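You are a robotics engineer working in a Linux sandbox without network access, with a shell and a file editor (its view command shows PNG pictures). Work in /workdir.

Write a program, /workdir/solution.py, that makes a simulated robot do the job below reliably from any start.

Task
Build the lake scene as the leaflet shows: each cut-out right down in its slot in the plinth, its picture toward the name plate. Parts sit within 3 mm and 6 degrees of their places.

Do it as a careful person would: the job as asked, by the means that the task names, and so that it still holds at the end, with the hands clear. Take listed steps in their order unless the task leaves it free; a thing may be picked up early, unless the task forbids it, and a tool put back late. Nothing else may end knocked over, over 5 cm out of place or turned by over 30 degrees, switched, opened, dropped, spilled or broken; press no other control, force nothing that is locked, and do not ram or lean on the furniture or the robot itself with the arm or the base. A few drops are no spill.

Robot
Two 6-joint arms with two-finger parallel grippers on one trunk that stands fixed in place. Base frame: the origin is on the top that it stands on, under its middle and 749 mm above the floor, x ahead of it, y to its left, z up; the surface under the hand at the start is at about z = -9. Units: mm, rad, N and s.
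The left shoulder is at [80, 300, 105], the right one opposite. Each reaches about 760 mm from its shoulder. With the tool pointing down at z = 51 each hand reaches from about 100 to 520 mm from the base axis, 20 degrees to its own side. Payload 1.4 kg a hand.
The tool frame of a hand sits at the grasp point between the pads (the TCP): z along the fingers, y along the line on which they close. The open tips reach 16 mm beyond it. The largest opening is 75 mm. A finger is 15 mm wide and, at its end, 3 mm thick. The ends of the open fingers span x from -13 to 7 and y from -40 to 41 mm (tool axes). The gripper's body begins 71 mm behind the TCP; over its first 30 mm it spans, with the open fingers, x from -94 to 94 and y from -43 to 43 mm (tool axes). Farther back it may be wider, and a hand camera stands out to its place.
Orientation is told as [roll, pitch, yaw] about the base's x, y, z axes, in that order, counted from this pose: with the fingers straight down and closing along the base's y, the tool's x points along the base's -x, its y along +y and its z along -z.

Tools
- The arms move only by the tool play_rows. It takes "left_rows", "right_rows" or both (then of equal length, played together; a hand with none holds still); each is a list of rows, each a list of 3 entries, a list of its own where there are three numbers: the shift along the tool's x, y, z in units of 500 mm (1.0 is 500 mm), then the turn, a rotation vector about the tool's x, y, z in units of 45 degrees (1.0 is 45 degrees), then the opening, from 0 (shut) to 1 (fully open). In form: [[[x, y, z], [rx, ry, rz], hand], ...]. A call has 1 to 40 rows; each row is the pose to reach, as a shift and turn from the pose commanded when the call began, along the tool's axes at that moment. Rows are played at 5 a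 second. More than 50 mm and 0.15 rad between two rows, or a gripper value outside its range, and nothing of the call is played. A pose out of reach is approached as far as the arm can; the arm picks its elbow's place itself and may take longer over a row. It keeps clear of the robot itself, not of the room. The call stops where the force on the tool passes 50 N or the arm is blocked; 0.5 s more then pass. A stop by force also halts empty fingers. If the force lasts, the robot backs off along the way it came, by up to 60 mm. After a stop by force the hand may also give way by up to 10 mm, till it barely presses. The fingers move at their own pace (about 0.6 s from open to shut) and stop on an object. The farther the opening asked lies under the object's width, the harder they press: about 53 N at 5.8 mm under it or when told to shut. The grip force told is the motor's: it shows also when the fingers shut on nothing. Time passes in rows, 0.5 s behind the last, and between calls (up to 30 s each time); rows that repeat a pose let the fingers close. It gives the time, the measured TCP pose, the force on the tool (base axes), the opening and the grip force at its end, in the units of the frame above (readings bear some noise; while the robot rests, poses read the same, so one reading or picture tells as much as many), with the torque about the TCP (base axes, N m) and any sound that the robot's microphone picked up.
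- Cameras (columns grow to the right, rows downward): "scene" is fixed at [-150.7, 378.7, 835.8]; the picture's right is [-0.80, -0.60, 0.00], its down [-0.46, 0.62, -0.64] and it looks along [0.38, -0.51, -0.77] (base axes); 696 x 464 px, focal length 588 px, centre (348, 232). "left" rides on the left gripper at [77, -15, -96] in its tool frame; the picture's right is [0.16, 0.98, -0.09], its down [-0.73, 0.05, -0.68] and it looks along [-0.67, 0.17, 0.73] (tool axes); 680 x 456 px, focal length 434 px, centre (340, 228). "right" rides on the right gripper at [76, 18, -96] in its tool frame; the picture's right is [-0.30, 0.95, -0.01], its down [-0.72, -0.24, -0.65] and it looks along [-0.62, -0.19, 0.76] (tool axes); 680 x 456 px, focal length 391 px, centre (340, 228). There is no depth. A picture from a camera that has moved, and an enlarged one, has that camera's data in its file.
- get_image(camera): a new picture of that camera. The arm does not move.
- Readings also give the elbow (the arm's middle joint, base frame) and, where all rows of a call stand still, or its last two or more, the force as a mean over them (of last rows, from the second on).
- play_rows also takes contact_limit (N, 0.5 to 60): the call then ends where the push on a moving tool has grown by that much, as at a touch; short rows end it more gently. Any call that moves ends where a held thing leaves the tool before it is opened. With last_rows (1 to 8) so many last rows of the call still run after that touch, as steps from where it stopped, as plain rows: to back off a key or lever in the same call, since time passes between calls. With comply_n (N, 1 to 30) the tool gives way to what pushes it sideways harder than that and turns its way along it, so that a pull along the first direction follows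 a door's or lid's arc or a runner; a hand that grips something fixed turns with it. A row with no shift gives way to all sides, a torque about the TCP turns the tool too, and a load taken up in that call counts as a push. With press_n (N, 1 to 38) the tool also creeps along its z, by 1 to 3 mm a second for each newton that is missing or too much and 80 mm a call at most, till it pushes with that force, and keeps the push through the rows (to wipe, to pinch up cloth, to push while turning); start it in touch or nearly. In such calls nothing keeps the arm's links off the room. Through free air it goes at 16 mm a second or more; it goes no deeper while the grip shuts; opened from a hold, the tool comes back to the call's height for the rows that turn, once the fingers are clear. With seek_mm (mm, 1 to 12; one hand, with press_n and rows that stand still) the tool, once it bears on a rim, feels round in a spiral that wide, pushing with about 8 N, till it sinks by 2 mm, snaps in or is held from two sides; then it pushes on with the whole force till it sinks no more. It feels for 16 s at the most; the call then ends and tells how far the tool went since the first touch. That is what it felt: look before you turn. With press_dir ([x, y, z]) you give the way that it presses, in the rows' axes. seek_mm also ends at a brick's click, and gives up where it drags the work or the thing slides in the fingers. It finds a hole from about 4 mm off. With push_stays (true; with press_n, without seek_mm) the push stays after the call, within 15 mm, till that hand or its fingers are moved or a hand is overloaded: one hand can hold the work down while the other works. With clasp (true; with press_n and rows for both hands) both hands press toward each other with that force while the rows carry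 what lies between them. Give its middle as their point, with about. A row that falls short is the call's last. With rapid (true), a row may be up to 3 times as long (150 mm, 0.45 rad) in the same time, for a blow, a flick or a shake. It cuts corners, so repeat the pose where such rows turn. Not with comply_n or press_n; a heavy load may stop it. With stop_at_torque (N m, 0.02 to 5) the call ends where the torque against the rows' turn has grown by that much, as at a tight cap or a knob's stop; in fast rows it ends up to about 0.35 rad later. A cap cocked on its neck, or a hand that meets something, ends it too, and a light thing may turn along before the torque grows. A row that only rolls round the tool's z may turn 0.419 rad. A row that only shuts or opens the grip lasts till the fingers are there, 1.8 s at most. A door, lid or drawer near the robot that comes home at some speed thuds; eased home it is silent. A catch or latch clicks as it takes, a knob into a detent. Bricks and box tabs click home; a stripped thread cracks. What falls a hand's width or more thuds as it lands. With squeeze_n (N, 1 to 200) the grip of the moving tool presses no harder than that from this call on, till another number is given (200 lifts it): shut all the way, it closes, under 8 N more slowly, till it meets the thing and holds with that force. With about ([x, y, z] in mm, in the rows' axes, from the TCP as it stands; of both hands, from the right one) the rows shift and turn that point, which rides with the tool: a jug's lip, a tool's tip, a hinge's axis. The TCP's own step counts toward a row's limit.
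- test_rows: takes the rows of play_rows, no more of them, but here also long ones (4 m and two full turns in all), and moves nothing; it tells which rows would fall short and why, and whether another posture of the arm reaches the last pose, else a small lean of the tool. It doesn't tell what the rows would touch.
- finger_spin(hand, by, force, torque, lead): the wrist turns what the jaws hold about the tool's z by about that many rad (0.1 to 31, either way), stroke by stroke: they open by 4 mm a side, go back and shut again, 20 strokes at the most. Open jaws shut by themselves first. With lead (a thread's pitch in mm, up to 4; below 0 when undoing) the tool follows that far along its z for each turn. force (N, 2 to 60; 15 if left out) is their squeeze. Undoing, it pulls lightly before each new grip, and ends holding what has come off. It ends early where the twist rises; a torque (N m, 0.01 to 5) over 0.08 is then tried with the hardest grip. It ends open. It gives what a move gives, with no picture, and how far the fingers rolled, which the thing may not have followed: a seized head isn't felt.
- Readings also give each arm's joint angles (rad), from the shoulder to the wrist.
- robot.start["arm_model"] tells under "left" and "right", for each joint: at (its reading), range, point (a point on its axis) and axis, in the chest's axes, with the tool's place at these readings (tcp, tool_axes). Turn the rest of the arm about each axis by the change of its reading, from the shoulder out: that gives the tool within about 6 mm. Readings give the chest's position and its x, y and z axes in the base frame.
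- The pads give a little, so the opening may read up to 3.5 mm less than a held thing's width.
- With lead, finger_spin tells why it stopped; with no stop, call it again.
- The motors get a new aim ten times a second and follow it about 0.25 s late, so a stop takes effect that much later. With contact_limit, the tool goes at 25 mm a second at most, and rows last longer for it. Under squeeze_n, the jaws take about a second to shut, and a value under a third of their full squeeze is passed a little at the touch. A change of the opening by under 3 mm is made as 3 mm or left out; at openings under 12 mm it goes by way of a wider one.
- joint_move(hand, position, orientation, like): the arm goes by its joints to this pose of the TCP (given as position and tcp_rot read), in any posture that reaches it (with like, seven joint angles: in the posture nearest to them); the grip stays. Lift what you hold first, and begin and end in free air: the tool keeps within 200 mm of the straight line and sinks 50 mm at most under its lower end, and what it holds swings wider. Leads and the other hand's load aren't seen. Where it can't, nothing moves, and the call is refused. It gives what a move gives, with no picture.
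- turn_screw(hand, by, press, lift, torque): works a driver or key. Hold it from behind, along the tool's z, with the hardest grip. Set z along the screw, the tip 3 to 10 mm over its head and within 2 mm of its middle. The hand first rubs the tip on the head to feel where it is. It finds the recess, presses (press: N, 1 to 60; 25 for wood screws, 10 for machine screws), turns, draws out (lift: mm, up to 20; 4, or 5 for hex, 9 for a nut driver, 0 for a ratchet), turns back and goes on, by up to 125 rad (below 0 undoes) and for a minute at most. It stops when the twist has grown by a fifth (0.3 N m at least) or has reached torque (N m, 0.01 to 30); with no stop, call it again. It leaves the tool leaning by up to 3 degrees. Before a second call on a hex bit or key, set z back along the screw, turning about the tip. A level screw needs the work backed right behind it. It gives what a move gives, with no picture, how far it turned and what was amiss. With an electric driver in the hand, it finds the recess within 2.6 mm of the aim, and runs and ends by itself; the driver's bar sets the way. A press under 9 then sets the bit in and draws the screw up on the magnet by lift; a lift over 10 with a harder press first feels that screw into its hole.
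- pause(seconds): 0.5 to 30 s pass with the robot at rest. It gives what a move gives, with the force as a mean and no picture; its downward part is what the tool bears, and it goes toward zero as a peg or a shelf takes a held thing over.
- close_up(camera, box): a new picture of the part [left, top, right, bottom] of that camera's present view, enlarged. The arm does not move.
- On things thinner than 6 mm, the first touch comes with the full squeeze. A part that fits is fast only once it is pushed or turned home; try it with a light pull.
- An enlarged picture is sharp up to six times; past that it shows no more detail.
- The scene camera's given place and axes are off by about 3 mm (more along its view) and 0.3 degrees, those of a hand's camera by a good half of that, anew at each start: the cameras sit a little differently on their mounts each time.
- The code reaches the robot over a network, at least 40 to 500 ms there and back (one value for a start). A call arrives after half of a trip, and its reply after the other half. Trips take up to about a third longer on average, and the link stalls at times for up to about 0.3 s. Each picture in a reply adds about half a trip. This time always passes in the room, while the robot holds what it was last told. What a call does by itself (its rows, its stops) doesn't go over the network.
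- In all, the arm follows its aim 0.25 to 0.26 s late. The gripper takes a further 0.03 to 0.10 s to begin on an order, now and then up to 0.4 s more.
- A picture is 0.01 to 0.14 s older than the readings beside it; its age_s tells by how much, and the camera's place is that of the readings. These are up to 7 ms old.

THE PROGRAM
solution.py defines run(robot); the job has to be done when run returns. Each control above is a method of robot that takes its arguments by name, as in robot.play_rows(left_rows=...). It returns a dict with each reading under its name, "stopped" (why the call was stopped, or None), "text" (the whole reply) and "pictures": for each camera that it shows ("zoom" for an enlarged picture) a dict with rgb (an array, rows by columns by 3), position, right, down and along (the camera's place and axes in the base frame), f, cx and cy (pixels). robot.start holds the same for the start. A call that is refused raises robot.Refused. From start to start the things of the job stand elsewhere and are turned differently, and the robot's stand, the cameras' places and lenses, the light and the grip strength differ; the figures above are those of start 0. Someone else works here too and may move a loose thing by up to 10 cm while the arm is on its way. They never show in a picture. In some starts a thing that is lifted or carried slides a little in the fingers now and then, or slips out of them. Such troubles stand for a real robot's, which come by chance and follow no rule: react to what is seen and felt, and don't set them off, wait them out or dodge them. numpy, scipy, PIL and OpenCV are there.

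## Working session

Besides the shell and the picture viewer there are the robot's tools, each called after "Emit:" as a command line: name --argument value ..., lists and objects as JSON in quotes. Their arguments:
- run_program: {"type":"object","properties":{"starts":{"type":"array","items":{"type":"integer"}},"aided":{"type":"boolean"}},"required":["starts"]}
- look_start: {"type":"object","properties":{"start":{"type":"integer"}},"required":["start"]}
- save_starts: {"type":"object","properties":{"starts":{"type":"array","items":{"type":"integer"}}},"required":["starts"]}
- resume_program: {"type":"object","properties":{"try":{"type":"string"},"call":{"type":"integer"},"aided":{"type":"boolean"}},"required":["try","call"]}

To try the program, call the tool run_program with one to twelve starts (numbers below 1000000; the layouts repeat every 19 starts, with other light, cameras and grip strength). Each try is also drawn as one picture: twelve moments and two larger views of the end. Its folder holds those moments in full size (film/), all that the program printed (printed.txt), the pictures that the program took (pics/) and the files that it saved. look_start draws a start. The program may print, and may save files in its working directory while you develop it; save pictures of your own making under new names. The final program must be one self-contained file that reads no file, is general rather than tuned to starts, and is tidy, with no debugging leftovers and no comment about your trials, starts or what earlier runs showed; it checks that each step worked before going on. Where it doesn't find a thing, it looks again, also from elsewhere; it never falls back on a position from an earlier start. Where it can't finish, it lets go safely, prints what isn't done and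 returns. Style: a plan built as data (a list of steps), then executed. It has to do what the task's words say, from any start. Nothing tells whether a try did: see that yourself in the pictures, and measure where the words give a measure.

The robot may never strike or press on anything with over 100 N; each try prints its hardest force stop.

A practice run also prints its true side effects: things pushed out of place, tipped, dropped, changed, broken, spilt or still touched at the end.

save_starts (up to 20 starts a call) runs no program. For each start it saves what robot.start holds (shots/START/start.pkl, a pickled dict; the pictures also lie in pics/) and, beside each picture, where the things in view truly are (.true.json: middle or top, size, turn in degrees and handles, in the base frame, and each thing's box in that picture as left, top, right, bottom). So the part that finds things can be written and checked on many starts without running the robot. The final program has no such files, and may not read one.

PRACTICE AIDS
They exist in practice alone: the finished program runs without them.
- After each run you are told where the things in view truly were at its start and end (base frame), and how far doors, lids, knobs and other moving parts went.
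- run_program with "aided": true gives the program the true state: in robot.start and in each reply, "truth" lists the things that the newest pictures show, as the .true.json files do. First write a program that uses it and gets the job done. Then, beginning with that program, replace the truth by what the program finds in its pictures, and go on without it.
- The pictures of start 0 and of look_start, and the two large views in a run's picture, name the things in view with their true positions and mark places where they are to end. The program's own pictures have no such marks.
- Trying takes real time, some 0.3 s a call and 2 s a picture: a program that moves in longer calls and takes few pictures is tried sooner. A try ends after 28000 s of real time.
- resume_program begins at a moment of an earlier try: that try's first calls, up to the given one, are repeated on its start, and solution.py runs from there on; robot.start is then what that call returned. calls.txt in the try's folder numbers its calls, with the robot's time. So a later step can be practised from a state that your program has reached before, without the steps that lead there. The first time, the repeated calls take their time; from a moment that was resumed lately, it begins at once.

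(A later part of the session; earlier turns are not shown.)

```bash
cd /workdir; for i in 16 17 18 19; do python3 -c "
import json
for x in json.load(open('shots/$i/pics/000_scene.true.json'))['things']: print($i,x['name'],x['centre'],x['size'],x['yaw'],x['tilt'])
"; done; python3 -c "
import pickle,numpy as np
np.set_printoptions(precision=3,suppress=True)
for i in range(20):
    d=pickle.load(open(f'shots/{i}/start.pkl','rb'))
    print(i,d['left_position'],d['left_tcp_rot'],d['right_position'],d['right_tcp_rot'],d['chest position'])
    for c in ('left','right','scene'):
        p=d['pictures'][c];print('    ',c,p['rgb'].shape,{k:v for k,v in p.items() if k!='rgb'})
"
```

```text
16 slotted plinth [273.0, -158.0, 16.0] [195.0, 155.0, 27.0] -97.0 0
16 sky cut-out [333.0, -387.0, 70.0] [175.0, 2.0, 128.0] -96.0 2
16 mountain cut-out [283.0, -382.0, 54.0] [175.0, 2.0, 96.0] 84.0 0
16 hill cut-out [378.0, 78.0, 37.0] [175.0, 2.0, 62.0] 84.0 0
16 maple cut-out [328.0, 35.0, 59.0] [57.0, 2.0, 105.0] -96.0 2
16 pine cut-out [336.0, 132.0, 54.0] [40.0, 2.0, 96.0] 84.0 1
16 lake cut-out [283.0, 88.0, 24.0] [175.0, 2.0, 36.0] 84.0 0
16 boat cut-out [193.0, -327.0, 43.0] [50.0, 2.0, 73.0] 84.0 0
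16 swan cut-out [241.0, 138.0, 32.0] [50.0, 2.0, 53.0] -96.0 1
16 reed cut-out [231.0, -426.0, 33.0] [46.0, 2.0, 53.0] 84.0 0
16 tent cut-out [231.0, 48.0, 28.0] [52.0, 2.0, 43.0] 84.0 0
16 mat cleaner bottle [532.0, 254.0, 63.0] [38.0, 38.0, 139.0] 19.0 0
16 brush pot [87.0, -624.0, 41.0] [76.0, 76.0, 95.0] 61.0 0
16 label feeder [54.0, -817.0, 31.0] [120.0, 118.0, 75.0] -96.0 0
16 label [7.0, -812.0, 69.0] [56.0, 70.0, 0.0] -96.0 0
16 lake scene leaflet [537.0, -284.0, 132.0] [438.0, 201.0, 276.0] -99.0 0
17 slotted plinth [284.0, -36.0, 16.0] [195.0, 156.0, 27.0] 130.0 0
17 sky cut-out [351.0, -282.0, 71.0] [175.0, 2.0, 129.0] -93.0 2
17 mountain cut-out [375.0, 186.0, 55.0] [175.0, 2.0, 97.0] -93.0 0
17 hill cut-out [301.0, -279.0, 38.0] [175.0, 2.0, 63.0] -93.0 0
17 maple cut-out [326.0, 141.0, 60.0] [57.0, 2.0, 105.0] -93.0 2
17 pine cut-out [330.0, 239.0, 55.0] [40.0, 2.0, 97.0] 87.0 0
17 lake cut-out [280.0, 192.0, 25.0] [175.0, 2.0, 36.0] 87.0 0
17 swan cut-out [235.0, 240.0, 33.0] [50.0, 2.0, 53.0] -93.0 1
17 reed cut-out [251.0, -326.0, 33.0] [46.0, 2.0, 53.0] 87.0 0
17 tent cut-out [229.0, 150.0, 28.0] [52.0, 2.0, 43.0] 87.0 0
17 glue bottle [353.0, -485.0, 81.0] [66.0, 42.0, 175.0] 6.0 0
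17 lake scene work board [291.0, -44.0, 6.0] [668.0, 199.0, 24.0] -93.0 0
17 lake scene leaflet [555.0, 14.0, 120.0] [400.0, 183.0, 253.0] -89.0 0
18 slotted plinth [287.0, -48.0, 16.0] [192.0, 153.0, 26.0] 172.0 0
18 sky cut-out [381.0, -269.0, 70.0] [172.0, 2.0, 126.0] -88.0 2
18 mountain cut-out [332.0, -271.0, 54.0] [172.0, 2.0, 95.0] 92.0 0
18 hill cut-out [361.0, 191.0, 38.0] [172.0, 2.0, 62.0] 92.0 0
18 maple cut-out [317.0, 142.0, 59.0] [56.0, 2.0, 104.0] -88.0 2
18 lake cut-out [267.0, 187.0, 25.0] [172.0, 2.0, 36.0] 92.0 0
18 boat cut-out [236.0, -230.0, 42.0] [49.0, 2.0, 71.0] 92.0 0
18 swan cut-out [219.0, 231.0, 32.0] [49.0, 2.0, 52.0] -88.0 1
18 reed cut-out [287.0, -321.0, 33.0] [45.0, 2.0, 52.0] 92.0 0
18 tent cut-out [222.0, 141.0, 28.0] [51.0, 2.0, 42.0] 92.0 0
18 brush pot [534.0, -452.0, 42.0] [76.0, 76.0, 95.0] 63.0 0
18 lake scene leaflet [541.0, -95.0, 117.0] [389.0, 178.0, 245.0] -92.0 0
18 glue bottle [224.0, -532.0, 82.0] [66.0, 42.0, 175.0] 40.0 0
18 lake scene work board [300.0, -42.0, 6.0] [656.0, 196.0, 23.0] -88.0 0
19 slotted plinth [229.0, -66.0, 12.0] [182.0, 145.0, 25.0] -27.0 0
19 sky cut-out [351.0, -268.0, 63.0] [164.0, 2.0, 120.0] -85.0 2
19 mountain cut-out [305.0, -272.0, 49.0] [164.0, 2.0, 90.0] 95.0 0
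19 hill cut-out [309.0, 167.0, 33.0] [164.0, 2.0, 58.0] 95.0 0
19 maple cut-out [270.0, 119.0, 53.0] [53.0, 2.0, 98.0] -85.0 2
19 pine cut-out [260.0, 210.0, 48.0] [37.0, 2.0, 90.0] 95.0 1
19 lake cut-out [220.0, 159.0, 20.0] [164.0, 2.0, 34.0] 95.0 0
19 boat cut-out [212.0, -239.0, 37.0] [47.0, 2.0, 68.0] 95.0 0
19 swan cut-out [171.0, 198.0, 28.0] [47.0, 2.0, 49.0] -85.0 1
19 reed cut-out [265.0, -323.0, 28.0] [43.0, 2.0, 49.0] 95.0 0
19 tent cut-out [179.0, 113.0, 23.0] [48.0, 2.0, 40.0] 95.0 0
19 lake scene leaflet [535.0, -71.0, 121.0] [410.0, 188.0, 259.0] -78.0 0
19 lake scene work board [262.0, -57.0, 2.0] [623.0, 186.0, 22.0] -85.0 0
0 [398.0, 298.0, 133.7] [-0.001, 0.0, 0.002] [398.5, -298.5, 130.8] [0.002, -0.003, -0.005] [0.1, -0.0, 105.1]
     left (456, 680, 3) {'position': array([321.2, 283.7, 230.2]), 'right': array([-0.159,  0.984,  0.086]), 'down': array([0.729, 0.059, 0.682]), 'along': array([ 0.666,  0.171, -0.726]), 'f': 433.6, 'cx': 340.0, 'cy': 228.0, 'age_s': 0.023}
     right (456, 680, 3) {'position': array([ 322.5, -280.5,  225.9]), 'right': array([0.309, 0.951, 0.011]), 'down': array([ 0.716, -0.241,  0.655]), 'along': array([ 0.626, -0.195, -0.755]), 'f': 390.8, 'cx': 340.0, 'cy': 228.0, 'age_s': 0.028}
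     scene (464, 696, 3) {'position': array([-150.7,  378.7,  835.8]), 'right': array([-0.8, -0.6,  0. ]), 'down': array([-0.463,  0.617, -0.636]), 'along': array([ 0.382, -0.509, -0.771]), 'f': 587.8, 'cx': 348.0, 'cy': 232.0, 'age_s': 0.057}
1 [399.5, 297.4, 112.0] [-0.003, -0.007, 0.002] [397.2, -298.1, 131.8] [0.002, 0.002, -0.001] [-0.1, -0.1, 105.0]
     left (456, 680, 3) {'position': array([315.2, 281.9, 210.3]), 'right': array([-0.233,  0.972,  0.022]), 'down': array([0.683, 0.147, 0.715]), 'along': array([ 0.692,  0.181, -0.699]), 'f': 376.3, 'cx': 340.0, 'cy': 228.0, 'age_s': 0.037}
     right (456, 680, 3) {'position': array([ 317.7, -276.7,  231.9]), 'right': array([ 0.131,  0.991, -0.02 ]), 'down': array([ 0.803, -0.094,  0.588]), 'along': array([ 0.581, -0.093, -0.808]), 'f': 378.5, 'cx': 340.0, 'cy': 228.0, 'age_s': 0.032}
     scene (464, 696, 3) {'position': array([-486.5, -916.1, 1265.9]), 'right': array([ 0.784, -0.62 ,  0.   ]), 'down': array([-0.425, -0.537, -0.729]), 'along': array([ 0.452,  0.572, -0.685]), 'f': 637.4, 'cx': 348.0, 'cy': 232.0, 'age_s': 0.032}
2 [398.7, 298.0, 121.0] [-0.002, -0.004, 0.002] [389.6, -219.3, 130.2] [0.005, -0.005, 0.0] [0.1, 0.1, 105.0]
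     left (456, 680, 3) {'position': array([317.9, 276.9, 217.2]), 'right': array([-0.266,  0.964,  0.012]), 'down': array([0.713, 0.188, 0.675]), 'along': array([ 0.649,  0.188, -0.738]), 'f': 415.4, 'cx': 340.0, 'cy': 228.0, 'age_s': 0.034}
     right (456, 680, 3) {'position': array([ 311.7, -207.7,  227.6]), 'right': array([ 0.142,  0.987, -0.081]), 'down': array([ 0.727, -0.049,  0.685]), 'along': array([ 0.672, -0.156, -0.724]), 'f': 415.3, 'cx': 340.0, 'cy': 228.0, 'age_s': 0.038}
     scene (464, 696, 3) {'position': array([-157.5,  441.1,  715.8]), 'right': array([-0.798, -0.602,  0.   ]), 'down': array([-0.405,  0.537, -0.74 ]), 'along': array([ 0.445, -0.591, -0.673]), 'f': 637.4, 'cx': 348.0, 'cy': 232.0, 'age_s': 0.101}
3 [398.1, 297.9, 132.8] [-0.002, -0.002, 0.003] [306.3, -298.1, 130.9] [0.002, 0.004, -0.004] [0.0, 0.1, 104.9]
     left (456, 680, 3) {'position': array([320.9, 279.6, 230.7]), 'right': array([-0.258,  0.966,  0.031]), 'down': array([0.758, 0.183, 0.626]), 'along': array([ 0.599,  0.185, -0.779]), 'f': 388.2, 'cx': 340.0, 'cy': 228.0, 'age_s': 0.023}
     right (456, 680, 3) {'position': array([ 222.8, -278.4,  230.6]), 'right': array([ 0.267,  0.963, -0.03 ]), 'down': array([ 0.742, -0.185,  0.644]), 'along': array([ 0.615, -0.195, -0.764]), 'f': 404.8, 'cx': 340.0, 'cy': 228.0, 'age_s': 0.038}
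     scene (464, 696, 3) {'position': array([-35.9, 465.9, 802.6]), 'right': array([-0.824, -0.567,  0.   ]), 'down': array([-0.429,  0.623, -0.654]), 'along': array([ 0.371, -0.539, -0.756]), 'f': 637.4, 'cx': 348.0, 'cy': 232.0, 'age_s': 0.035}
4 [399.0, 298.1, 131.6] [-0.003, -0.004, 0.002] [398.3, -297.8, 130.9] [0.005, 0.0, -0.002] [0.0, -0.1, 104.9]
     left (456, 680, 3) {'position': array([317.3, 283.9, 227.7]), 'right': array([-0.259,  0.965, -0.05 ]), 'down': array([0.726, 0.229, 0.649]), 'along': array([ 0.638,  0.132, -0.759]), 'f': 380.0, 'cx': 340.0, 'cy': 228.0, 'age_s': 0.035}
     right (456, 680, 3) {'position': array([ 315.9, -284.9,  230.9]), 'right': array([ 0.186,  0.983, -0.011]), 'down': array([ 0.725, -0.13 ,  0.677]), 'along': array([ 0.663, -0.134, -0.736]), 'f': 424.8, 'cx': 340.0, 'cy': 228.0, 'age_s': 0.053}
     scene (464, 696, 3) {'position': array([-327.4, -504.9,  609.9]), 'right': array([ 0.626, -0.78 ,  0.   ]), 'down': array([-0.416, -0.334, -0.846]), 'along': array([ 0.66 ,  0.529, -0.533]), 'f': 637.4, 'cx': 348.0, 'cy': 232.0, 'age_s': 0.034}
5 [397.2, 297.9, 132.3] [-0.002, 0.003, 0.001] [398.3, -297.8, 131.0] [0.002, -0.002, -0.004] [-0.2, 0.1, 105.2]
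     left (456, 680, 3) {'position': array([319.1, 284.7, 232.9]), 'right': array([-0.165,  0.984,  0.069]), 'down': array([0.76 , 0.082, 0.644]), 'along': array([ 0.628,  0.159, -0.761]), 'f': 385.1, 'cx': 340.0, 'cy': 228.0, 'age_s': 0.033}
     right (456, 680, 3) {'position': array([ 315.9, -283.7,  229.7]), 'right': array([ 0.212,  0.977, -0.015]), 'down': array([ 0.717, -0.146,  0.681]), 'along': array([ 0.663, -0.155, -0.732]), 'f': 383.9, 'cx': 340.0, 'cy': 228.0, 'age_s': 0.026}
     scene (464, 696, 3) {'position': array([ 14.3, 131.2, 980.9]), 'right': array([-0.42 , -0.907,  0.   ]), 'down': array([-0.87 ,  0.403, -0.285]), 'along': array([ 0.259, -0.12 , -0.959]), 'f': 519.9, 'cx': 348.0, 'cy': 232.0, 'age_s': 0.086}
6 [397.8, 297.5, 131.7] [-0.003, 0.002, 0.0] [398.3, -297.8, 130.7] [0.003, -0.002, -0.003] [-0.1, 0.0, 104.8]
     left (456, 680, 3) {'position': array([318.5, 281.2, 228.5]), 'right': array([-0.278,  0.961, -0.009]), 'down': array([0.726, 0.216, 0.652]), 'along': array([ 0.629,  0.174, -0.758]), 'f': 365.0, 'cx': 340.0, 'cy': 228.0, 'age_s': 0.133}
     right (456, 680, 3) {'position': array([ 319.5, -278.5,  228.4]), 'right': array([0.238, 0.968, 0.08 ]), 'down': array([ 0.757, -0.236,  0.609]), 'along': array([ 0.608, -0.084, -0.789]), 'f': 381.1, 'cx': 340.0, 'cy': 228.0, 'age_s': 0.129}
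     scene (464, 696, 3) {'position': array([-193. , -415.4,  754.9]), 'right': array([ 0.769, -0.639,  0.   ]), 'down': array([-0.426, -0.512, -0.746]), 'along': array([ 0.477,  0.574, -0.666]), 'f': 637.4, 'cx': 348.0, 'cy': 232.0, 'age_s': 0.104}
7 [398.3, 297.9, 123.5] [-0.003, -0.002, 0.002] [399.8, -298.1, 129.9] [0.002, -0.005, -0.003] [0.0, 0.0, 104.9]
     left (456, 680, 3) {'position': array([324.1, 284.4, 219.6]), 'right': array([-0.219,  0.97 , -0.102]), 'down': array([0.689, 0.228, 0.688]), 'along': array([ 0.691,  0.08 , -0.719]), 'f': 411.2, 'cx': 340.0, 'cy': 228.0, 'age_s': 0.044}
     right (456, 680, 3) {'position': array([ 326.8, -282.3,  224.7]), 'right': array([ 0.204,  0.976, -0.074]), 'down': array([ 0.781, -0.117,  0.614]), 'along': array([ 0.591, -0.182, -0.786]), 'f': 386.0, 'cx': 340.0, 'cy': 228.0, 'age_s': 0.05}
     scene (464, 696, 3) {'position': array([-140.2,  411.6,  804.3]), 'right': array([-0.79 , -0.613,  0.   ]), 'down': array([-0.445,  0.574, -0.688]), 'along': array([ 0.421, -0.544, -0.726]), 'f': 637.4, 'cx': 348.0, 'cy': 232.0, 'age_s': 0.073}
8 [397.7, 297.6, 131.5] [-0.002, 0.002, 0.002] [398.1, -298.7, 130.8] [0.002, -0.002, 0.003] [0.1, 0.1, 104.9]
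     left (456, 680, 3) {'position': array([320.3, 278.4, 232.1]), 'right': array([-0.161,  0.986,  0.036]), 'down': array([0.742, 0.097, 0.663]), 'along': array([ 0.65 ,  0.133, -0.748]), 'f': 367.7, 'cx': 340.0, 'cy': 228.0, 'age_s': 0.036}
     right (456, 680, 3) {'position': array([ 320.3, -285.8,  226.6]), 'right': array([ 0.192,  0.979, -0.071]), 'down': array([ 0.783, -0.109,  0.613]), 'along': array([ 0.592, -0.173, -0.787]), 'f': 434.9, 'cx': 340.0, 'cy': 228.0, 'age_s': 0.031}
     scene (464, 696, 3) {'position': array([ -878.2, -1342.3,  1457.5]), 'right': array([ 0.738, -0.675,  0.   ]), 'down': array([-0.411, -0.45 , -0.793]), 'along': array([ 0.535,  0.585, -0.609]), 'f': 637.4, 'cx': 348.0, 'cy': 232.0, 'age_s': 0.09}
9 [398.5, 297.6, 130.9] [-0.003, -0.002, 0.0] [308.0, -298.2, 130.5] [0.002, -0.005, -0.002] [-0.1, 0.1, 105.0]
     left (456, 680, 3) {'position': array([312.9, 284.5, 230.6]), 'right': array([-0.186,  0.983,  0.013]), 'down': array([0.732, 0.129, 0.668]), 'along': array([ 0.655,  0.134, -0.744]), 'f': 426.1, 'cx': 340.0, 'cy': 228.0, 'age_s': 0.034}
     right (456, 680, 3) {'position': array([ 221.4, -277.9,  230.1]), 'right': array([ 0.233,  0.971, -0.057]), 'down': array([ 0.738, -0.139,  0.66 ]), 'along': array([ 0.633, -0.196, -0.749]), 'f': 361.8, 'cx': 340.0, 'cy': 228.0, 'age_s': 0.047}
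     scene (464, 696, 3) {'position': array([-464.8, -870.6, 1340.1]), 'right': array([ 0.795, -0.606,  0.   ]), 'down': array([-0.439, -0.576, -0.69 ]), 'along': array([ 0.418,  0.548, -0.724]), 'f': 637.4, 'cx': 348.0, 'cy': 232.0, 'age_s': 0.05}
10 [397.4, 297.7, 132.3] [-0.003, 0.002, 0.002] [305.8, -298.2, 130.6] [0.002, 0.003, -0.004] [0.2, 0.0, 104.8]
     left (456, 680, 3) {'position': array([322.6, 284.2, 228.1]), 'right': array([-0.193,  0.98 ,  0.057]), 'down': array([0.774, 0.116, 0.623]), 'along': array([ 0.604,  0.164, -0.78 ]), 'f': 352.5, 'cx': 340.0, 'cy': 228.0, 'age_s': 0.018}
     right (456, 680, 3) {'position': array([ 222.8, -286.9,  225.8]), 'right': array([ 0.116,  0.993, -0.001]), 'down': array([ 0.762, -0.088,  0.641]), 'along': array([ 0.637, -0.075, -0.768]), 'f': 403.3, 'cx': 340.0, 'cy': 228.0, 'age_s': 0.022}
     scene (464, 696, 3) {'position': array([-30.4, -91. , 980.8]), 'right': array([ 0.337, -0.942,  0.   ]), 'down': array([-0.886, -0.317, -0.337]), 'along': array([ 0.317,  0.114, -0.942]), 'f': 637.4, 'cx': 348.0, 'cy': 232.0, 'age_s': 0.041}
11 [398.7, 297.9, 131.6] [-0.004, -0.002, 0.004] [398.0, -299.2, 131.0] [-0.002, -0.002, 0.002] [0.0, -0.0, 105.1]
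     left (456, 680, 3) {'position': array([316.7, 277.7, 229.3]), 'right': array([-0.129,  0.992,  0.011]), 'down': array([0.771, 0.093, 0.63 ]), 'along': array([ 0.624,  0.089, -0.777]), 'f': 399.0, 'cx': 340.0, 'cy': 228.0, 'age_s': 0.026}
     right (456, 680, 3) {'position': array([ 320.5, -278.6,  226. ]), 'right': array([0.26 , 0.965, 0.039]), 'down': array([ 0.759, -0.229,  0.609]), 'along': array([ 0.596, -0.129, -0.792]), 'f': 380.1, 'cx': 340.0, 'cy': 228.0, 'age_s': 0.045}
     scene (464, 696, 3) {'position': array([-193.6,  326.4,  797.4]), 'right': array([-0.665, -0.747,  0.   ]), 'down': array([-0.563,  0.502, -0.656]), 'along': array([ 0.49 , -0.437, -0.755]), 'f': 551.7, 'cx': 348.0, 'cy': 232.0, 'age_s': 0.061}
12 [398.7, 298.0, 131.1] [-0.004, -0.004, 0.002] [306.6, -298.5, 130.5] [0.004, 0.0, 0.009] [0.1, -0.0, 105.0]
     left (456, 680, 3) {'position': array([317.1, 279.9, 227.5]), 'right': array([-0.146,  0.989,  0.039]), 'down': array([0.728, 0.081, 0.681]), 'along': array([ 0.67 ,  0.128, -0.731]), 'f': 401.5, 'cx': 340.0, 'cy': 228.0, 'age_s': 0.035}
     right (456, 680, 3) {'position': array([ 231. , -279.3,  228.8]), 'right': array([0.206, 0.979, 0.005]), 'down': array([ 0.731, -0.158,  0.664]), 'along': array([ 0.65 , -0.133, -0.748]), 'f': 361.3, 'cx': 340.0, 'cy': 228.0, 'age_s': 0.024}
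     scene (464, 696, 3) {'position': array([-407.2, 1154.7, 1018.5]), 'right': array([-0.853, -0.522,  0.   ]), 'down': array([-0.295,  0.483, -0.824]), 'along': array([ 0.43 , -0.703, -0.566]), 'f': 637.4, 'cx': 348.0, 'cy': 232.0, 'age_s': 0.024}
13 [398.9, 298.3, 119.6] [-0.002, -0.004, 0.004] [397.5, -298.0, 130.8] [0.003, 0.002, -0.005] [0.1, 0.1, 105.2]
     left (456, 680, 3) {'position': array([317.6, 280. , 216.9]), 'right': array([-0.176,  0.984,  0.024]), 'down': array([0.766, 0.122, 0.631]), 'along': array([ 0.618,  0.129, -0.775]), 'f': 359.4, 'cx': 340.0, 'cy': 228.0, 'age_s': 0.05}
     right (456, 680, 3) {'position': array([ 316.4, -277.8,  226.9]), 'right': array([0.221, 0.975, 0.035]), 'down': array([ 0.728, -0.188,  0.659]), 'along': array([ 0.649, -0.12 , -0.751]), 'f': 408.2, 'cx': 340.0, 'cy': 228.0, 'age_s': 0.032}
     scene (464, 696, 3) {'position': array([-374.2, -434.5,  589.8]), 'right': array([ 0.555, -0.832,  0.   ]), 'down': array([-0.42 , -0.281, -0.863]), 'along': array([ 0.718,  0.479, -0.505]), 'f': 591.4, 'cx': 348.0, 'cy': 232.0, 'age_s': 0.072}
14 [398.8, 297.4, 121.5] [-0.003, -0.005, 0.002] [397.5, -298.3, 130.9] [0.003, 0.002, 0.0] [0.2, -0.1, 105.0]
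     left (456, 680, 3) {'position': array([320. , 285.9, 221.1]), 'right': array([-0.17 ,  0.983,  0.066]), 'down': array([0.716, 0.078, 0.694]), 'along': array([ 0.677,  0.165, -0.717]), 'f': 358.6, 'cx': 340.0, 'cy': 228.0, 'age_s': 0.045}
     right (456, 680, 3) {'position': array([ 318.3, -280.3,  226.2]), 'right': array([0.286, 0.958, 0.031]), 'down': array([ 0.669, -0.222,  0.709]), 'along': array([ 0.686, -0.182, -0.704]), 'f': 385.1, 'cx': 340.0, 'cy': 228.0, 'age_s': 0.018}
     scene (464, 696, 3) {'position': array([-184.7,  377. ,  805.4]), 'right': array([-0.736, -0.677,  0.   ]), 'down': array([-0.504,  0.549, -0.666]), 'along': array([ 0.451, -0.491, -0.746]), 'f': 578.6, 'cx': 348.0, 'cy': 232.0, 'age_s': 0.093}
15 [398.8, 297.8, 131.3] [-0.002, -0.003, 0.002] [397.6, -297.8, 130.9] [0.004, 0.0, -0.002] [-0.1, -0.0, 105.1]
     left (456, 680, 3) {'position': array([321.2, 281.8, 231. ]), 'right': array([-0.182,  0.983,  0.03 ]), 'down': array([0.726, 0.114, 0.679]), 'along': array([ 0.663,  0.146, -0.734]), 'f': 434.6, 'cx': 340.0, 'cy': 228.0, 'age_s': 0.048}
     right (456, 680, 3) {'position': array([ 319.5, -277.6,  226.8]), 'right': array([0.243, 0.966, 0.086]), 'down': array([ 0.771, -0.247,  0.587]), 'along': array([ 0.588, -0.076, -0.805]), 'f': 429.5, 'cx': 340.0, 'cy': 228.0, 'age_s': 0.055}
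     scene (464, 696, 3) {'position': array([-115.5,   67.3, 1306.1]), 'right': array([-0.152, -0.988,  0.   ]), 'down': array([-0.947,  0.146, -0.287]), 'along': array([ 0.283, -0.044, -0.958]), 'f': 637.4, 'cx': 348.0, 'cy': 232.0, 'age_s': 0.058}
16 [398.6, 297.5, 131.1] [-0.005, -0.004, 0.002] [226.2, -504.6, 130.3] [-0.003, -0.002, -0.004] [-0.0, -0.0, 105.0]
     left (456, 680, 3) {'position': array([318.5, 279.7, 231.9]), 'right': array([-0.208,  0.978, -0.014]), 'down': array([0.779, 0.175, 0.602]), 'along': array([ 0.591,  0.115, -0.798]), 'f': 385.6, 'cx': 340.0, 'cy': 228.0, 'age_s': 0.031}
     right (456, 680, 3) {'position': array([ 147.9, -487.1,  225.2]), 'right': array([ 0.187,  0.982, -0.036]), 'down': array([ 0.694, -0.106,  0.712]), 'along': array([ 0.695, -0.158, -0.701]), 'f': 390.1, 'cx': 340.0, 'cy': 228.0, 'age_s': 0.05}
     scene (464, 696, 3) {'position': array([-68.9, 428.5, 850.3]), 'right': array([-0.897, -0.442,  0.   ]), 'down': array([-0.332,  0.675, -0.659]), 'along': array([ 0.291, -0.592, -0.752]), 'f': 569.7, 'cx': 348.0, 'cy': 232.0, 'age_s': 0.048}
17 [398.0, 297.7, 133.8] [-0.004, -0.002, 0.003] [397.2, -298.0, 132.0] [0.004, 0.002, -0.002] [-0.0, 0.1, 105.0]
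     left (456, 680, 3) {'position': array([316.3, 286.1, 229.4]), 'right': array([-0.108,  0.994, -0.008]), 'down': array([0.778, 0.09 , 0.622]), 'along': array([ 0.619,  0.061, -0.783]), 'f': 422.8, 'cx': 340.0, 'cy': 228.0, 'age_s': 0.043}
     right (456, 680, 3) {'position': array([ 316.8, -278.8,  227. ]), 'right': array([0.251, 0.966, 0.063]), 'down': array([ 0.752, -0.236,  0.615]), 'along': array([ 0.609, -0.107, -0.786]), 'f': 380.3, 'cx': 340.0, 'cy': 228.0, 'age_s': 0.042}
     scene (464, 696, 3) {'position': array([  15.2, -499.9,  838.3]), 'right': array([ 0.923, -0.386,  0.   ]), 'down': array([-0.31 , -0.742, -0.594]), 'along': array([ 0.229,  0.548, -0.804]), 'f': 509.4, 'cx': 348.0, 'cy': 232.0, 'age_s': 0.025}
18 [397.5, 297.8, 131.4] [-0.001, 0.002, 0.004] [397.6, -298.4, 130.9] [0.003, 0.0, 0.002] [0.1, -0.0, 105.1]
     left (456, 680, 3) {'position': array([324.7, 282.1, 227.4]), 'right': array([-0.321,  0.947, -0.015]), 'down': array([0.753, 0.265, 0.603]), 'along': array([ 0.575,  0.182, -0.798]), 'f': 371.4, 'cx': 340.0, 'cy': 228.0, 'age_s': 0.038}
     right (456, 680, 3) {'position': array([ 319.6, -281.3,  228. ]), 'right': array([ 0.135,  0.991, -0.005]), 'down': array([ 0.789, -0.104,  0.606]), 'along': array([ 0.599, -0.086, -0.796]), 'f': 364.2, 'cx': 340.0, 'cy': 228.0, 'age_s': 0.027}
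     scene (464, 696, 3) {'position': array([-101.8,  351.4,  857.5]), 'right': array([-0.786, -0.619,  0.   ]), 'down': array([-0.515,  0.654, -0.554]), 'along': array([ 0.343, -0.435, -0.833]), 'f': 476.5, 'cx': 348.0, 'cy': 232.0, 'age_s': 0.02}
19 [397.7, 298.0, 133.6] [-0.002, 0.0, 0.002] [399.0, -298.5, 130.8] [0.002, -0.003, -0.005] [0.0, -0.1, 104.9]
     left (456, 680, 3) {'position': array([313.3, 287.1, 233.2]), 'right': array([-0.184,  0.977,  0.106]), 'down': array([0.74 , 0.067, 0.669]), 'along': array([ 0.647,  0.202, -0.736]), 'f': 376.3, 'cx': 340.0, 'cy': 228.0, 'age_s': 0.117}
     right (456, 680, 3) {'position': array([ 316.6, -284.4,  229.9]), 'right': array([ 0.204,  0.978, -0.032]), 'down': array([ 0.762, -0.138,  0.633]), 'along': array([ 0.615, -0.154, -0.773]), 'f': 375.8, 'cx': 340.0, 'cy': 228.0, 'age_s': 0.093}
     scene (464, 696, 3) {'position': array([-208.6,  364.9,  810.4]), 'right': array([-0.737, -0.676,  0.   ]), 'down': array([-0.503,  0.549, -0.667]), 'along': array([ 0.451, -0.492, -0.745]), 'f': 599.2, 'cx': 348.0, 'cy': 232.0, 'age_s': 0.101}
```

View /workdir/runs/002_start10/pics/000_scene.png

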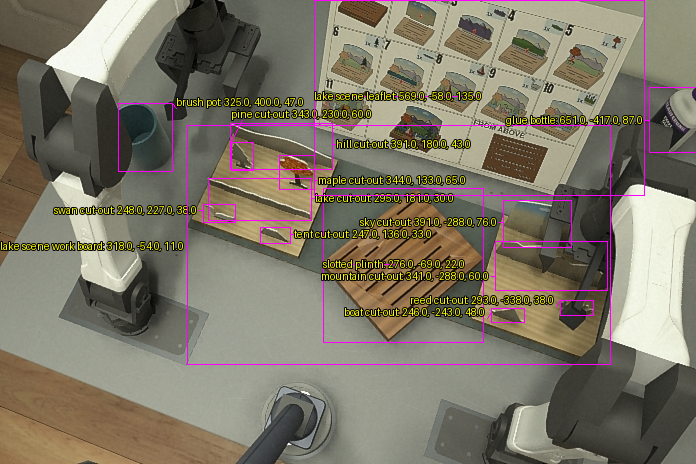

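```bash
cd /workdir; cat > solution.py <<'E'
import numpy as np, pickle, time
def run(robot):
    print([k for k in dir(robot) if not k.startswith('__')])
    print(robot.start.get('truth'))
    out=[]
    for box in ([320,0,480,107],[460,0,640,120],[310,60,480,173],[450,100,600,200],[320,185,500,345],[180,115,350,265],[370,90,460,160],[475,125,565,190]):
        r=robot.close_up(camera='scene',box=box); out.append(r)
    print(r.keys(), r['text'])
    print({k:v for k,v in r['pictures']['zoom'].items() if k!='rgb'}, r['pictures']['zoom']['rgb'].shape)
    pickle.dump(out,open('z.pkl','wb'))
E
```

```text
(no output)
```

Emit:
run_program --starts '[10]' --aided true

```text
start 10: the program ran to its end; ended at 1 s after 8 calls; force stops 0; side effects: none; picture: runs/003_start10/film.png
truly, at the start (base frame, mm): slotted plinth middle [276.0, -69.0, 22.0], turned 150.0 degrees; sky cut-out middle [391.0, -288.0, 76.0], turned -90.0 degrees; mountain cut-out middle [341.0, -288.0, 60.0], turned 90.0 degrees; hill cut-out middle [391.0, 180.0, 43.0], turned 90.0 degrees; maple cut-out middle [344.0, 133.0, 65.0], turned -90.0 degrees; pine cut-out middle [343.0, 230.0, 60.0], turned 90.0 degrees; lake cut-out middle [295.0, 181.0, 30.0], turned 90.0 degrees; boat cut-out middle [246.0, -243.0, 48.0], turned 90.0 degrees; swan cut-out middle [248.0, 227.0, 38.0], turned -90.0 degrees; reed cut-out middle [293.0, -338.0, 38.0], turned 90.0 degrees; tent cut-out middle [247.0, 136.0, 33.0], turned 90.0 degrees; brush pot middle [325.0, 400.0, 47.0], turned 68.0 degrees; lake scene work board middle [318.0, -54.0, 11.0], turned -90.0 degrees; lake scene leaflet middle [569.0, -58.0, 135.0], turned -88.0 degrees; glue bottle middle [651.0, -417.0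, 87.0], turned -140.0 degrees
truly, at the end (base frame, mm): slotted plinth middle [276.0, -69.0, 22.0], turned 150.0 degrees; sky cut-out middle [391.0, -288.0, 76.0], turned -90.0 degrees; mountain cut-out middle [341.0, -288.0, 60.0], turned 90.0 degrees; hill cut-out middle [391.0, 180.0, 43.0], turned 90.0 degrees; maple cut-out middle [344.0, 133.0, 65.0], turned -90.0 degrees; pine cut-out middle [343.0, 230.0, 60.0], turned 90.0 degrees; lake cut-out middle [295.0, 181.0, 30.0], turned 90.0 degrees; boat cut-out middle [246.0, -243.0, 48.0], turned 90.0 degrees; swan cut-out middle [248.0, 227.0, 38.0], turned -90.0 degrees; reed cut-out middle [293.0, -338.0, 38.0], turned 90.0 degrees; tent cut-out middle [247.0, 136.0, 33.0], turned 90.0 degrees; brush pot middle [325.0, 400.0, 47.0], turned 68.0 degrees; lake scene work board middle [318.0, -54.0, 11.0], turned -90.0 degrees; lake scene leaflet middle [569.0, -58.0, 135.0], turned -88.0 degrees; glue bottle middle [651.0, -417.0, 87.0], turned -140.0 degrees
me': 'slotted plinth', 'centre': [276.0, -69.0, 22.0], 'size': [195.0, 155.0, 27.0], 'yaw': 150.0, 'tilt': 0, 'foot_top_z': [8.0, 35.0]}, {'name': 'sky cut-out', 'centre': [391.0, -288.0, 76.0], 'size': [175.0, 2.0, 129.0], 'yaw': -90.0, 'tilt': 2, 'foot_top_z': [12.0, 141.0]}, {'name': 'mountain cut-out', 'centre': [341.0, -288.0, 60.0], 'size': [175.0, 2.0, 97.0], 'yaw': 90.0, 'tilt': 0, 'foot_top_z': [12.0, 109.0]}, {'name': 'hill cut-out', 'centre': [391.0, 180.0, 43.0], 'size': [175.0, 2.0, 63.0], 'yaw': 90.0, 'tilt': 0, 'foot_top_z': [12.0, 75.0]}, {'name': 'maple cut-out', 'centre': [344.0, 133.0, 65.0], 'size': [57.0, 2.0, 105.0], 'yaw': -90.0, 'tilt': 2, 'foot_top_z': [12.0, 118.0]}, {'name': 'pine cut-out', 'centre': [343.0, 230.0, 60.0],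 'size': [40.0, 2.0, 97.0], 'yaw': 90.0, 'tilt': 0, 'foot_top_z': [12.0, 109.0]}, {'name': 'lake cut-out', 'centre': [295.0, 181.0, 30.0], 'size': [175.0, 2.0, 36.0], 'yaw': 90.0, 'tilt': 0, 'foot_top_z': [12.0, 49.0]}, {'name': 'boat cut-out', 'centre': [246.0, -243.0, 48.0], 'size': [50.0, 2.0, 73.0], 'yaw': 90.0, 'tilt': 0, 'foot_top_z': [12.0, 85.0]}, {'name': 'swan cut-out', 'centre': [248.0, 227.0, 38.0], 'size': [50.0, 2.0, 53.0], 'yaw': -90.0, 'tilt': 1, 'foot_top_z': [11.0, 65.0]}, {'name': 'reed cut-out', 'centre': [293.0, -338.0, 38.0], 'size': [46.0, 2.0, 53.0], 'yaw': 90.0, 'tilt': 0, 'foot_top_z': [12.0, 65.0]}, {'name': 'tent cut-out', 'centre': [247.0, 136.0, 33.0], 'size': [52.0, 2.0, 43.0], 'yaw': 90.0, 'tilt': 0, 'foot_top_z': [12.0, 55.0]}, {'name': 'brush pot', 'centre': [325.0, 400.0, 47.0], 'size': [76.0, 76.0, 95.0], 'yaw': 68.0, 'tilt': 0, 'foot_top_z': [-1.0, 94.0]}, {'name': 'lake scene work board', 'centre': [318.0, -54.0, 11.0], 'size': [668.0, 199.0, 24.0], 'yaw': -90.0, 'tilt': 0, 'foot_top_z': [-1.0, 23.0]}, {'name': 'lake scene leaflet', 'centre': [569.0, -58.0, 135.0], 'size': [430.0, 197.0, 272.0], 'yaw': -88.0, 'tilt': 0, 'foot_top_z': [-1.0, 271.0]}, {'name': 'glue bottle', 'centre': [651.0, -417.0, 87.0], 'size': [66.0, 42.0, 175.0], 'yaw': -140.0, 'tilt': 0, 'foot_top_z': [-1.0, 174.0]}]
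dict_keys(['stopped', 'text', '7.14 times; it has an f, cx and cy of its own', 'truth', 'pictures']) 7.14 times; it has an f, cx and cy of its own
{'position': array([-30.4, -91. , 980.8]), 'right': array([ 0.337 , -0.9415,  0.    ]), 'down': array([-0.8864, -0.3173, -0.3371]), 'along': array([ 0.3174,  0.1136, -0.9415]), 'f': 4550.2, 'cx': -879.8, 'cy': 763.8, 'age_s': 0.027} (464, 696, 3)
```

```bash
cd /workdir; ls runs/003_start10 runs/003_start10/pics; head -c 600 runs/003_start10/printed.txt; cat runs/003_start10/calls.txt; python3 -c "
import pickle,cv2,numpy as np
o=pickle.load(open('runs/003_start10/z.pkl','rb'))
L=[cv2.resize(r['pictures']['zoom']['rgb'],(696,464)) for r in o]
print([r['pictures']['zoom']['rgb'].shape for r in o])
cv2.imwrite('pics/a.png',np.vstack([np.hstack(L[k:k+2]) for k in (0,2)])[:,:,::-1])
cv2.imwrite('pics/b.png',np.vstack([np.hstack(L[k:k+2]) for k in (4,6)])[:,:,::-1])
"
```

```text
runs/003_start10:
calls.txt
film
film.png
pics
printed.txt
solution.py
z.pkl

runs/003_start10/pics:
000_left.json
000_left.png
000_right.json
000_right.png
000_scene.json
000_scene.png
001_zoom.json
001_zoom.png
002_zoom.json
002_zoom.png
003_zoom.json
003_zoom.png
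004_zoom.json
004_zoom.png
005_zoom.json
005_zoom.png
006_zoom.json
006_zoom.png
007_zoom.json
007_zoom.png
008_zoom.json
008_zoom.png
['Refused', '_answer', '_n', 'start']
[{'name': 'slotted plinth', 'centre': [276.0, -69.0, 22.0], 'size': [195.0, 155.0, 27.0], 'yaw': 150.0, 'tilt': 0, 'foot_top_z': [8.0, 35.0]}, {'name': 'sky cut-out', 'centre': [391.0, -288.0, 76.0], 'size': [175.0, 2.0, 129.0], 'yaw': -90.0, 'tilt': 2, 'foot_top_z': [12.0, 141.0]}, {'name': 'mountain cut-out', 'centre': [341.0, -288.0, 60.0], 'size': [175.0, 2.0, 97.0], 'yaw': 90.0, 'tilt': 0, 'foot_top_z': [12.0, 109.0]}, {'name': 'hill cut-out', 'centre': [391.0, 180.0, 43.0], 'size': [175.0, 2.0, 63.0], 'yaw': 90.0, 'tilt': 0, 'foot_top_z': [12.0, 75.01 0.1 s close_up
2 0.2 s close_up
3 0.3 s close_up
4 0.4 s close_up
5 0.5 s close_up
6 0.6 s close_up
7 0.7 s close_up
8 0.8 s close_up
[(464, 696, 3), (464, 696, 3), (464, 696, 3), (464, 696, 3), (464, 696, 3), (464, 696, 3), (464, 696, 3), (464, 696, 3)]
```

View /workdir/pics/a.png

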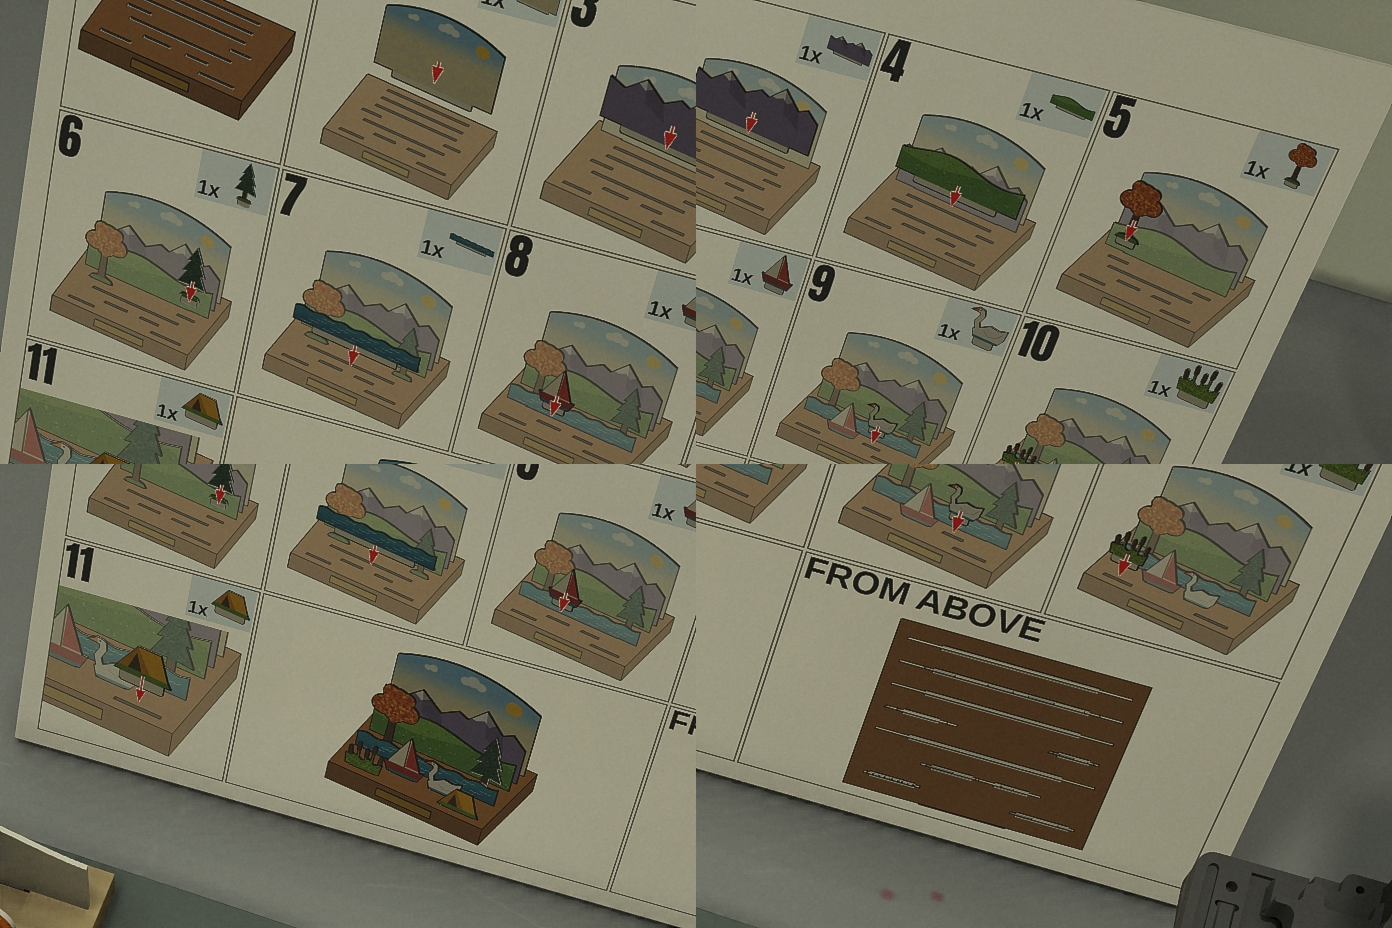

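View /workdir/pics/b.png

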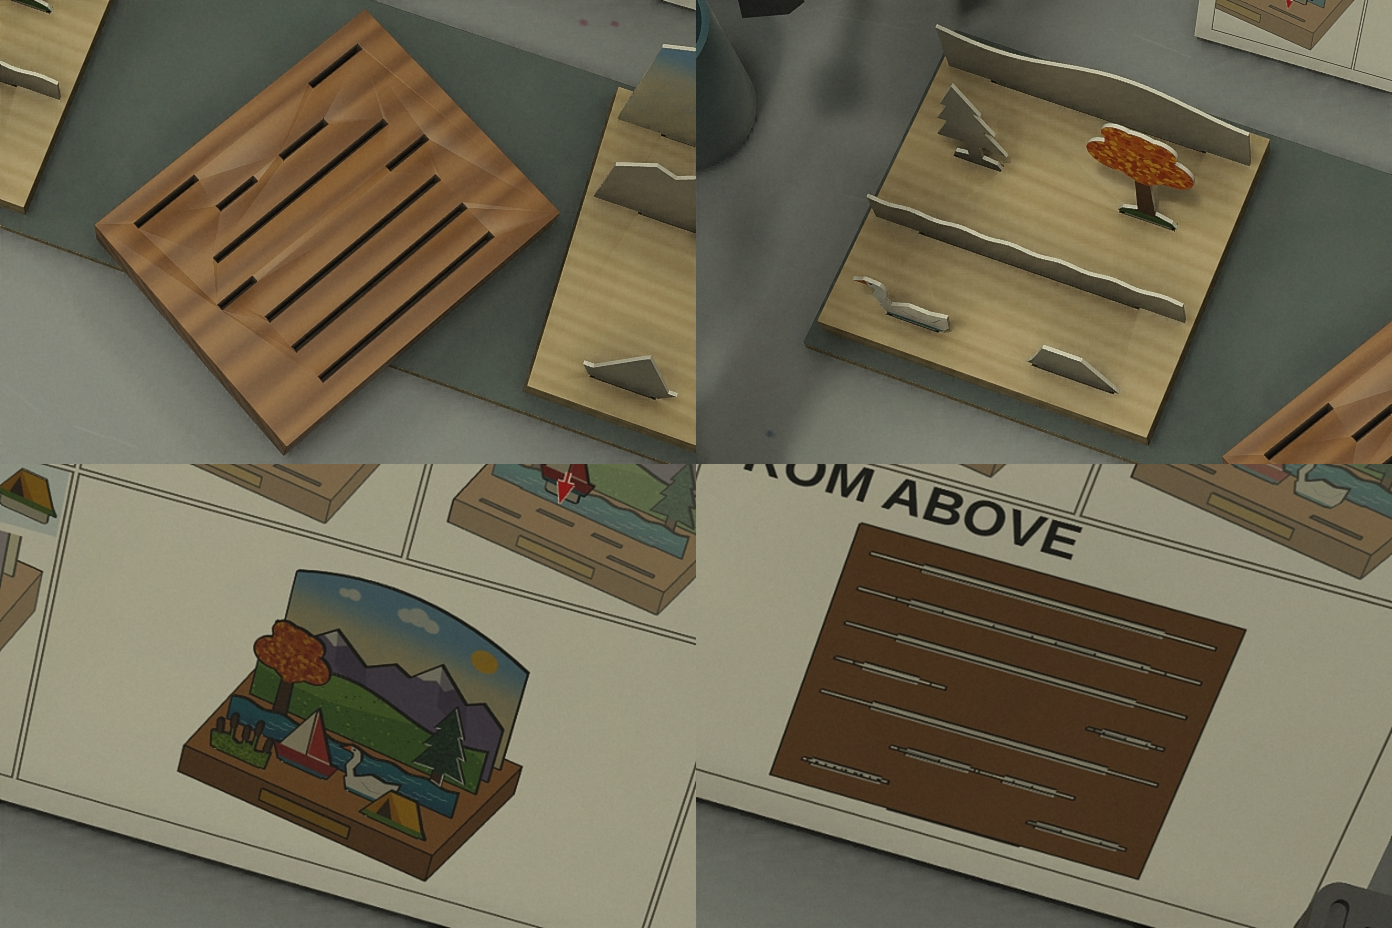

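```bash
mkdir -p /workdir/src; cd /workdir; cat > src/kin0.py <<'E'
import numpy as np, pickle, time, cv2
from scipy.spatial.transform import Rotation as Rot
np.set_printoptions(precision=2,suppress=True,linewidth=200)
FLIP=np.diag([-1.,1,-1])
def pose(R=np.eye(3),p=(0,0,0)):
    T=np.eye(4);T[:3,:3]=R;T[:3,3]=p;return T
def inv(T): return pose(T[:3,:3].T,-T[:3,:3].T@T[:3,3])
def rot(v): return cv2.Rodrigues(np.asarray(v,float))[0]
def rotvec(R): return Rot.from_matrix(R).as_rotvec()
def rz(a): return rot([0,0,a])
def ry(a): return rot([0,a,0])
def rx(a): return rot([a,0,0])
def tool(p,yaw=0,lean=0,roll=0):
    return pose(rz(np.radians(yaw))@ry(np.radians(lean))@rx(np.radians(roll))@FLIP,p)
def read(r,h): return pose(Rot.from_euler('xyz',r[h+'_tcp_rot']).as_matrix()@FLIP,r[h+'_position'])
def ik(h,T):
    sg=1 if h=='left' else -1
    W=T[:3,3]-166.3*T[:3,2]-44.1*T[:3,0]
    a=np.arctan2(W[1]-300*sg,W[0]-60); r=np.hypot(W[1]-300*sg,W[0]-60)
    p,b,c=Rot.from_matrix(rz(-a)@T[:3,:3]@FLIP).as_euler('YXZ')
    x=r+74*np.sin(p)-20; z=W[2]+74*np.cos(p)-105
    L1,L2=264.,252.3; d=np.hypot(x,z)
    ce=(d*d-L1*L1-L2*L2)/(2*L1*L2)
    if ce>1: return None
    e=np.arccos(ce); j2=np.arctan2(x,z)-np.arctan2(L2*np.sin(e),L1+L2*np.cos(e))
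    j3=e+0.240
    return np.array([-sg*a,j2,0,j3,np.pi+p-j2-j3,np.pi/2+sg*b,sg*c])
class Rob:
    def __init__(s,robot):
        s.r=robot;s.last=robot.start;s.log=[];s.pics=[]
        s.cmd={h:read(s.last,h) for h in('left','right')}
        s.open={h:s.last[h+'_width']/75 for h in('left','right')}
    def T(s,h): return read(s.last,h)
    def rows(s,h,Ts,op=None,**kw):
        if op is not None: s.open[h]=op/75
        rows=[]
        for T in Ts:
            D=inv(s.cmd[h])@T
            rows.append([(D[:3,3]/500).tolist(),(rotvec(D[:3,:3])/(np.pi/4)).tolist(),float(min(1,s.open[h]))])
        r=s.r.play_rows(**{h+'_rows':rows},**kw); s.last=r; s.cmd[h]=Ts[-1].copy()
        s.log.append((h,Ts[-1],{k:v for k,v in r.items() if k!='pictures'}))
        if r['stopped']: print('STOP',r['stopped'])
        return r
    def go(s,h,T,op=None,step=30,**kw):
        A=s.cmd[h];w=rotvec(A[:3,:3].T@T[:3,:3]);d=T[:3,3]-A[:3,3]
        n=int(max(1,np.ceil(np.linalg.norm(d)/step),np.ceil(np.linalg.norm(w)/.14)))
        return s.rows(h,[pose(A[:3,:3]@rot(w*k/n),A[:3,3]+d*k/n) for k in range(1,n+1)],op,**kw)
    def show(s,h,tag=''):
        T=s.T(h);C=s.cmd[h];r=s.last
        print(tag,h,'t',r['t'],'p',T[:3,3],'err',T[:3,3]-C[:3,3],np.degrees(rotvec(T[:3,:3]@C[:3,:3].T)),'F',r[h+'_wrist_force'],'w',r[h+'_width'],'dq(mrad)',1000*(np.array(r[h+'_joint angles'])-ik(h,C)) if ik(h,C) is not None else None)
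    def pic(s,c,tag='',box=None):
        r=s.r.get_image(camera=c) if box is None else s.r.close_up(camera=c,box=[int(v) for v in box])
        p=dict(list(r['pictures'].values())[0]);p['cam']=c;p['tag']=tag;p['state']={k:v for k,v in s.last.items() if k!='pictures'};p['truth']=r.get('truth')
        s.pics.append(p);return p
    def zoom_at(s,P,half,tag=''):
        c=s.scene;d=np.array(P)-c['position'];z=d@c['along'];u=c['cx']+c['f']*(d@c['right'])/z;v=c['cy']+c['f']*(d@c['down'])/z
        k=max(39,half*c['f']/z);u=np.clip(u,1.5*k,696-1.5*k);v=np.clip(v,k,464-k)
        return s.pic('scene',tag,[u-1.5*k,v-k,u+1.5*k,v+k])
    def save(s): pickle.dump(dict(pics=s.pics,log=s.log),open('d.pkl','wb'))
E
cat > src/e1.py <<'E'
def run(robot):
    R=Rob(robot);R.scene=robot.start['pictures']['scene']
    for h in ('left','right'): print(ik(h,R.T(h)),robot.start[h+'_joint angles'])
    h='left'
    t0=time.time()
    r=R.go(h,tool([330,300,165]));R.show(h);print(r.keys(),r['pictures'].keys(),r['text'],time.time()-t0)
    R.go(h,tool([250,200,170]));R.show(h);R.pic(h)
    print(time.time()-t0)
    R.go(h,tool([310,290,170],-90));R.show(h);R.pic(h)
    R.go(h,tool([310,290,220],-90,30));R.show(h);R.pic(h);R.pic('scene')
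    R.go(h,tool([280,60,170],-90,0));R.show(h);R.pic(h)
    R.go(h,tool([280,-20,110],-90,0),op=3);R.show(h);R.pic(h);R.zoom_at([280,-40,170],130)
    p=np.array([280,-20,110.])
    for ax in range(3):
        for d in [1]*6+[-1]*10+[1]*4:
            p[ax]+=d
            R.go(h,tool(p,-90));R.show(h,f'ax{ax} {d}')
        R.pic(h)
    print(time.time()-t0)
    R.save()
E
cat src/kin0.py src/e1.py > solution.py
```

```text
(no output)
```

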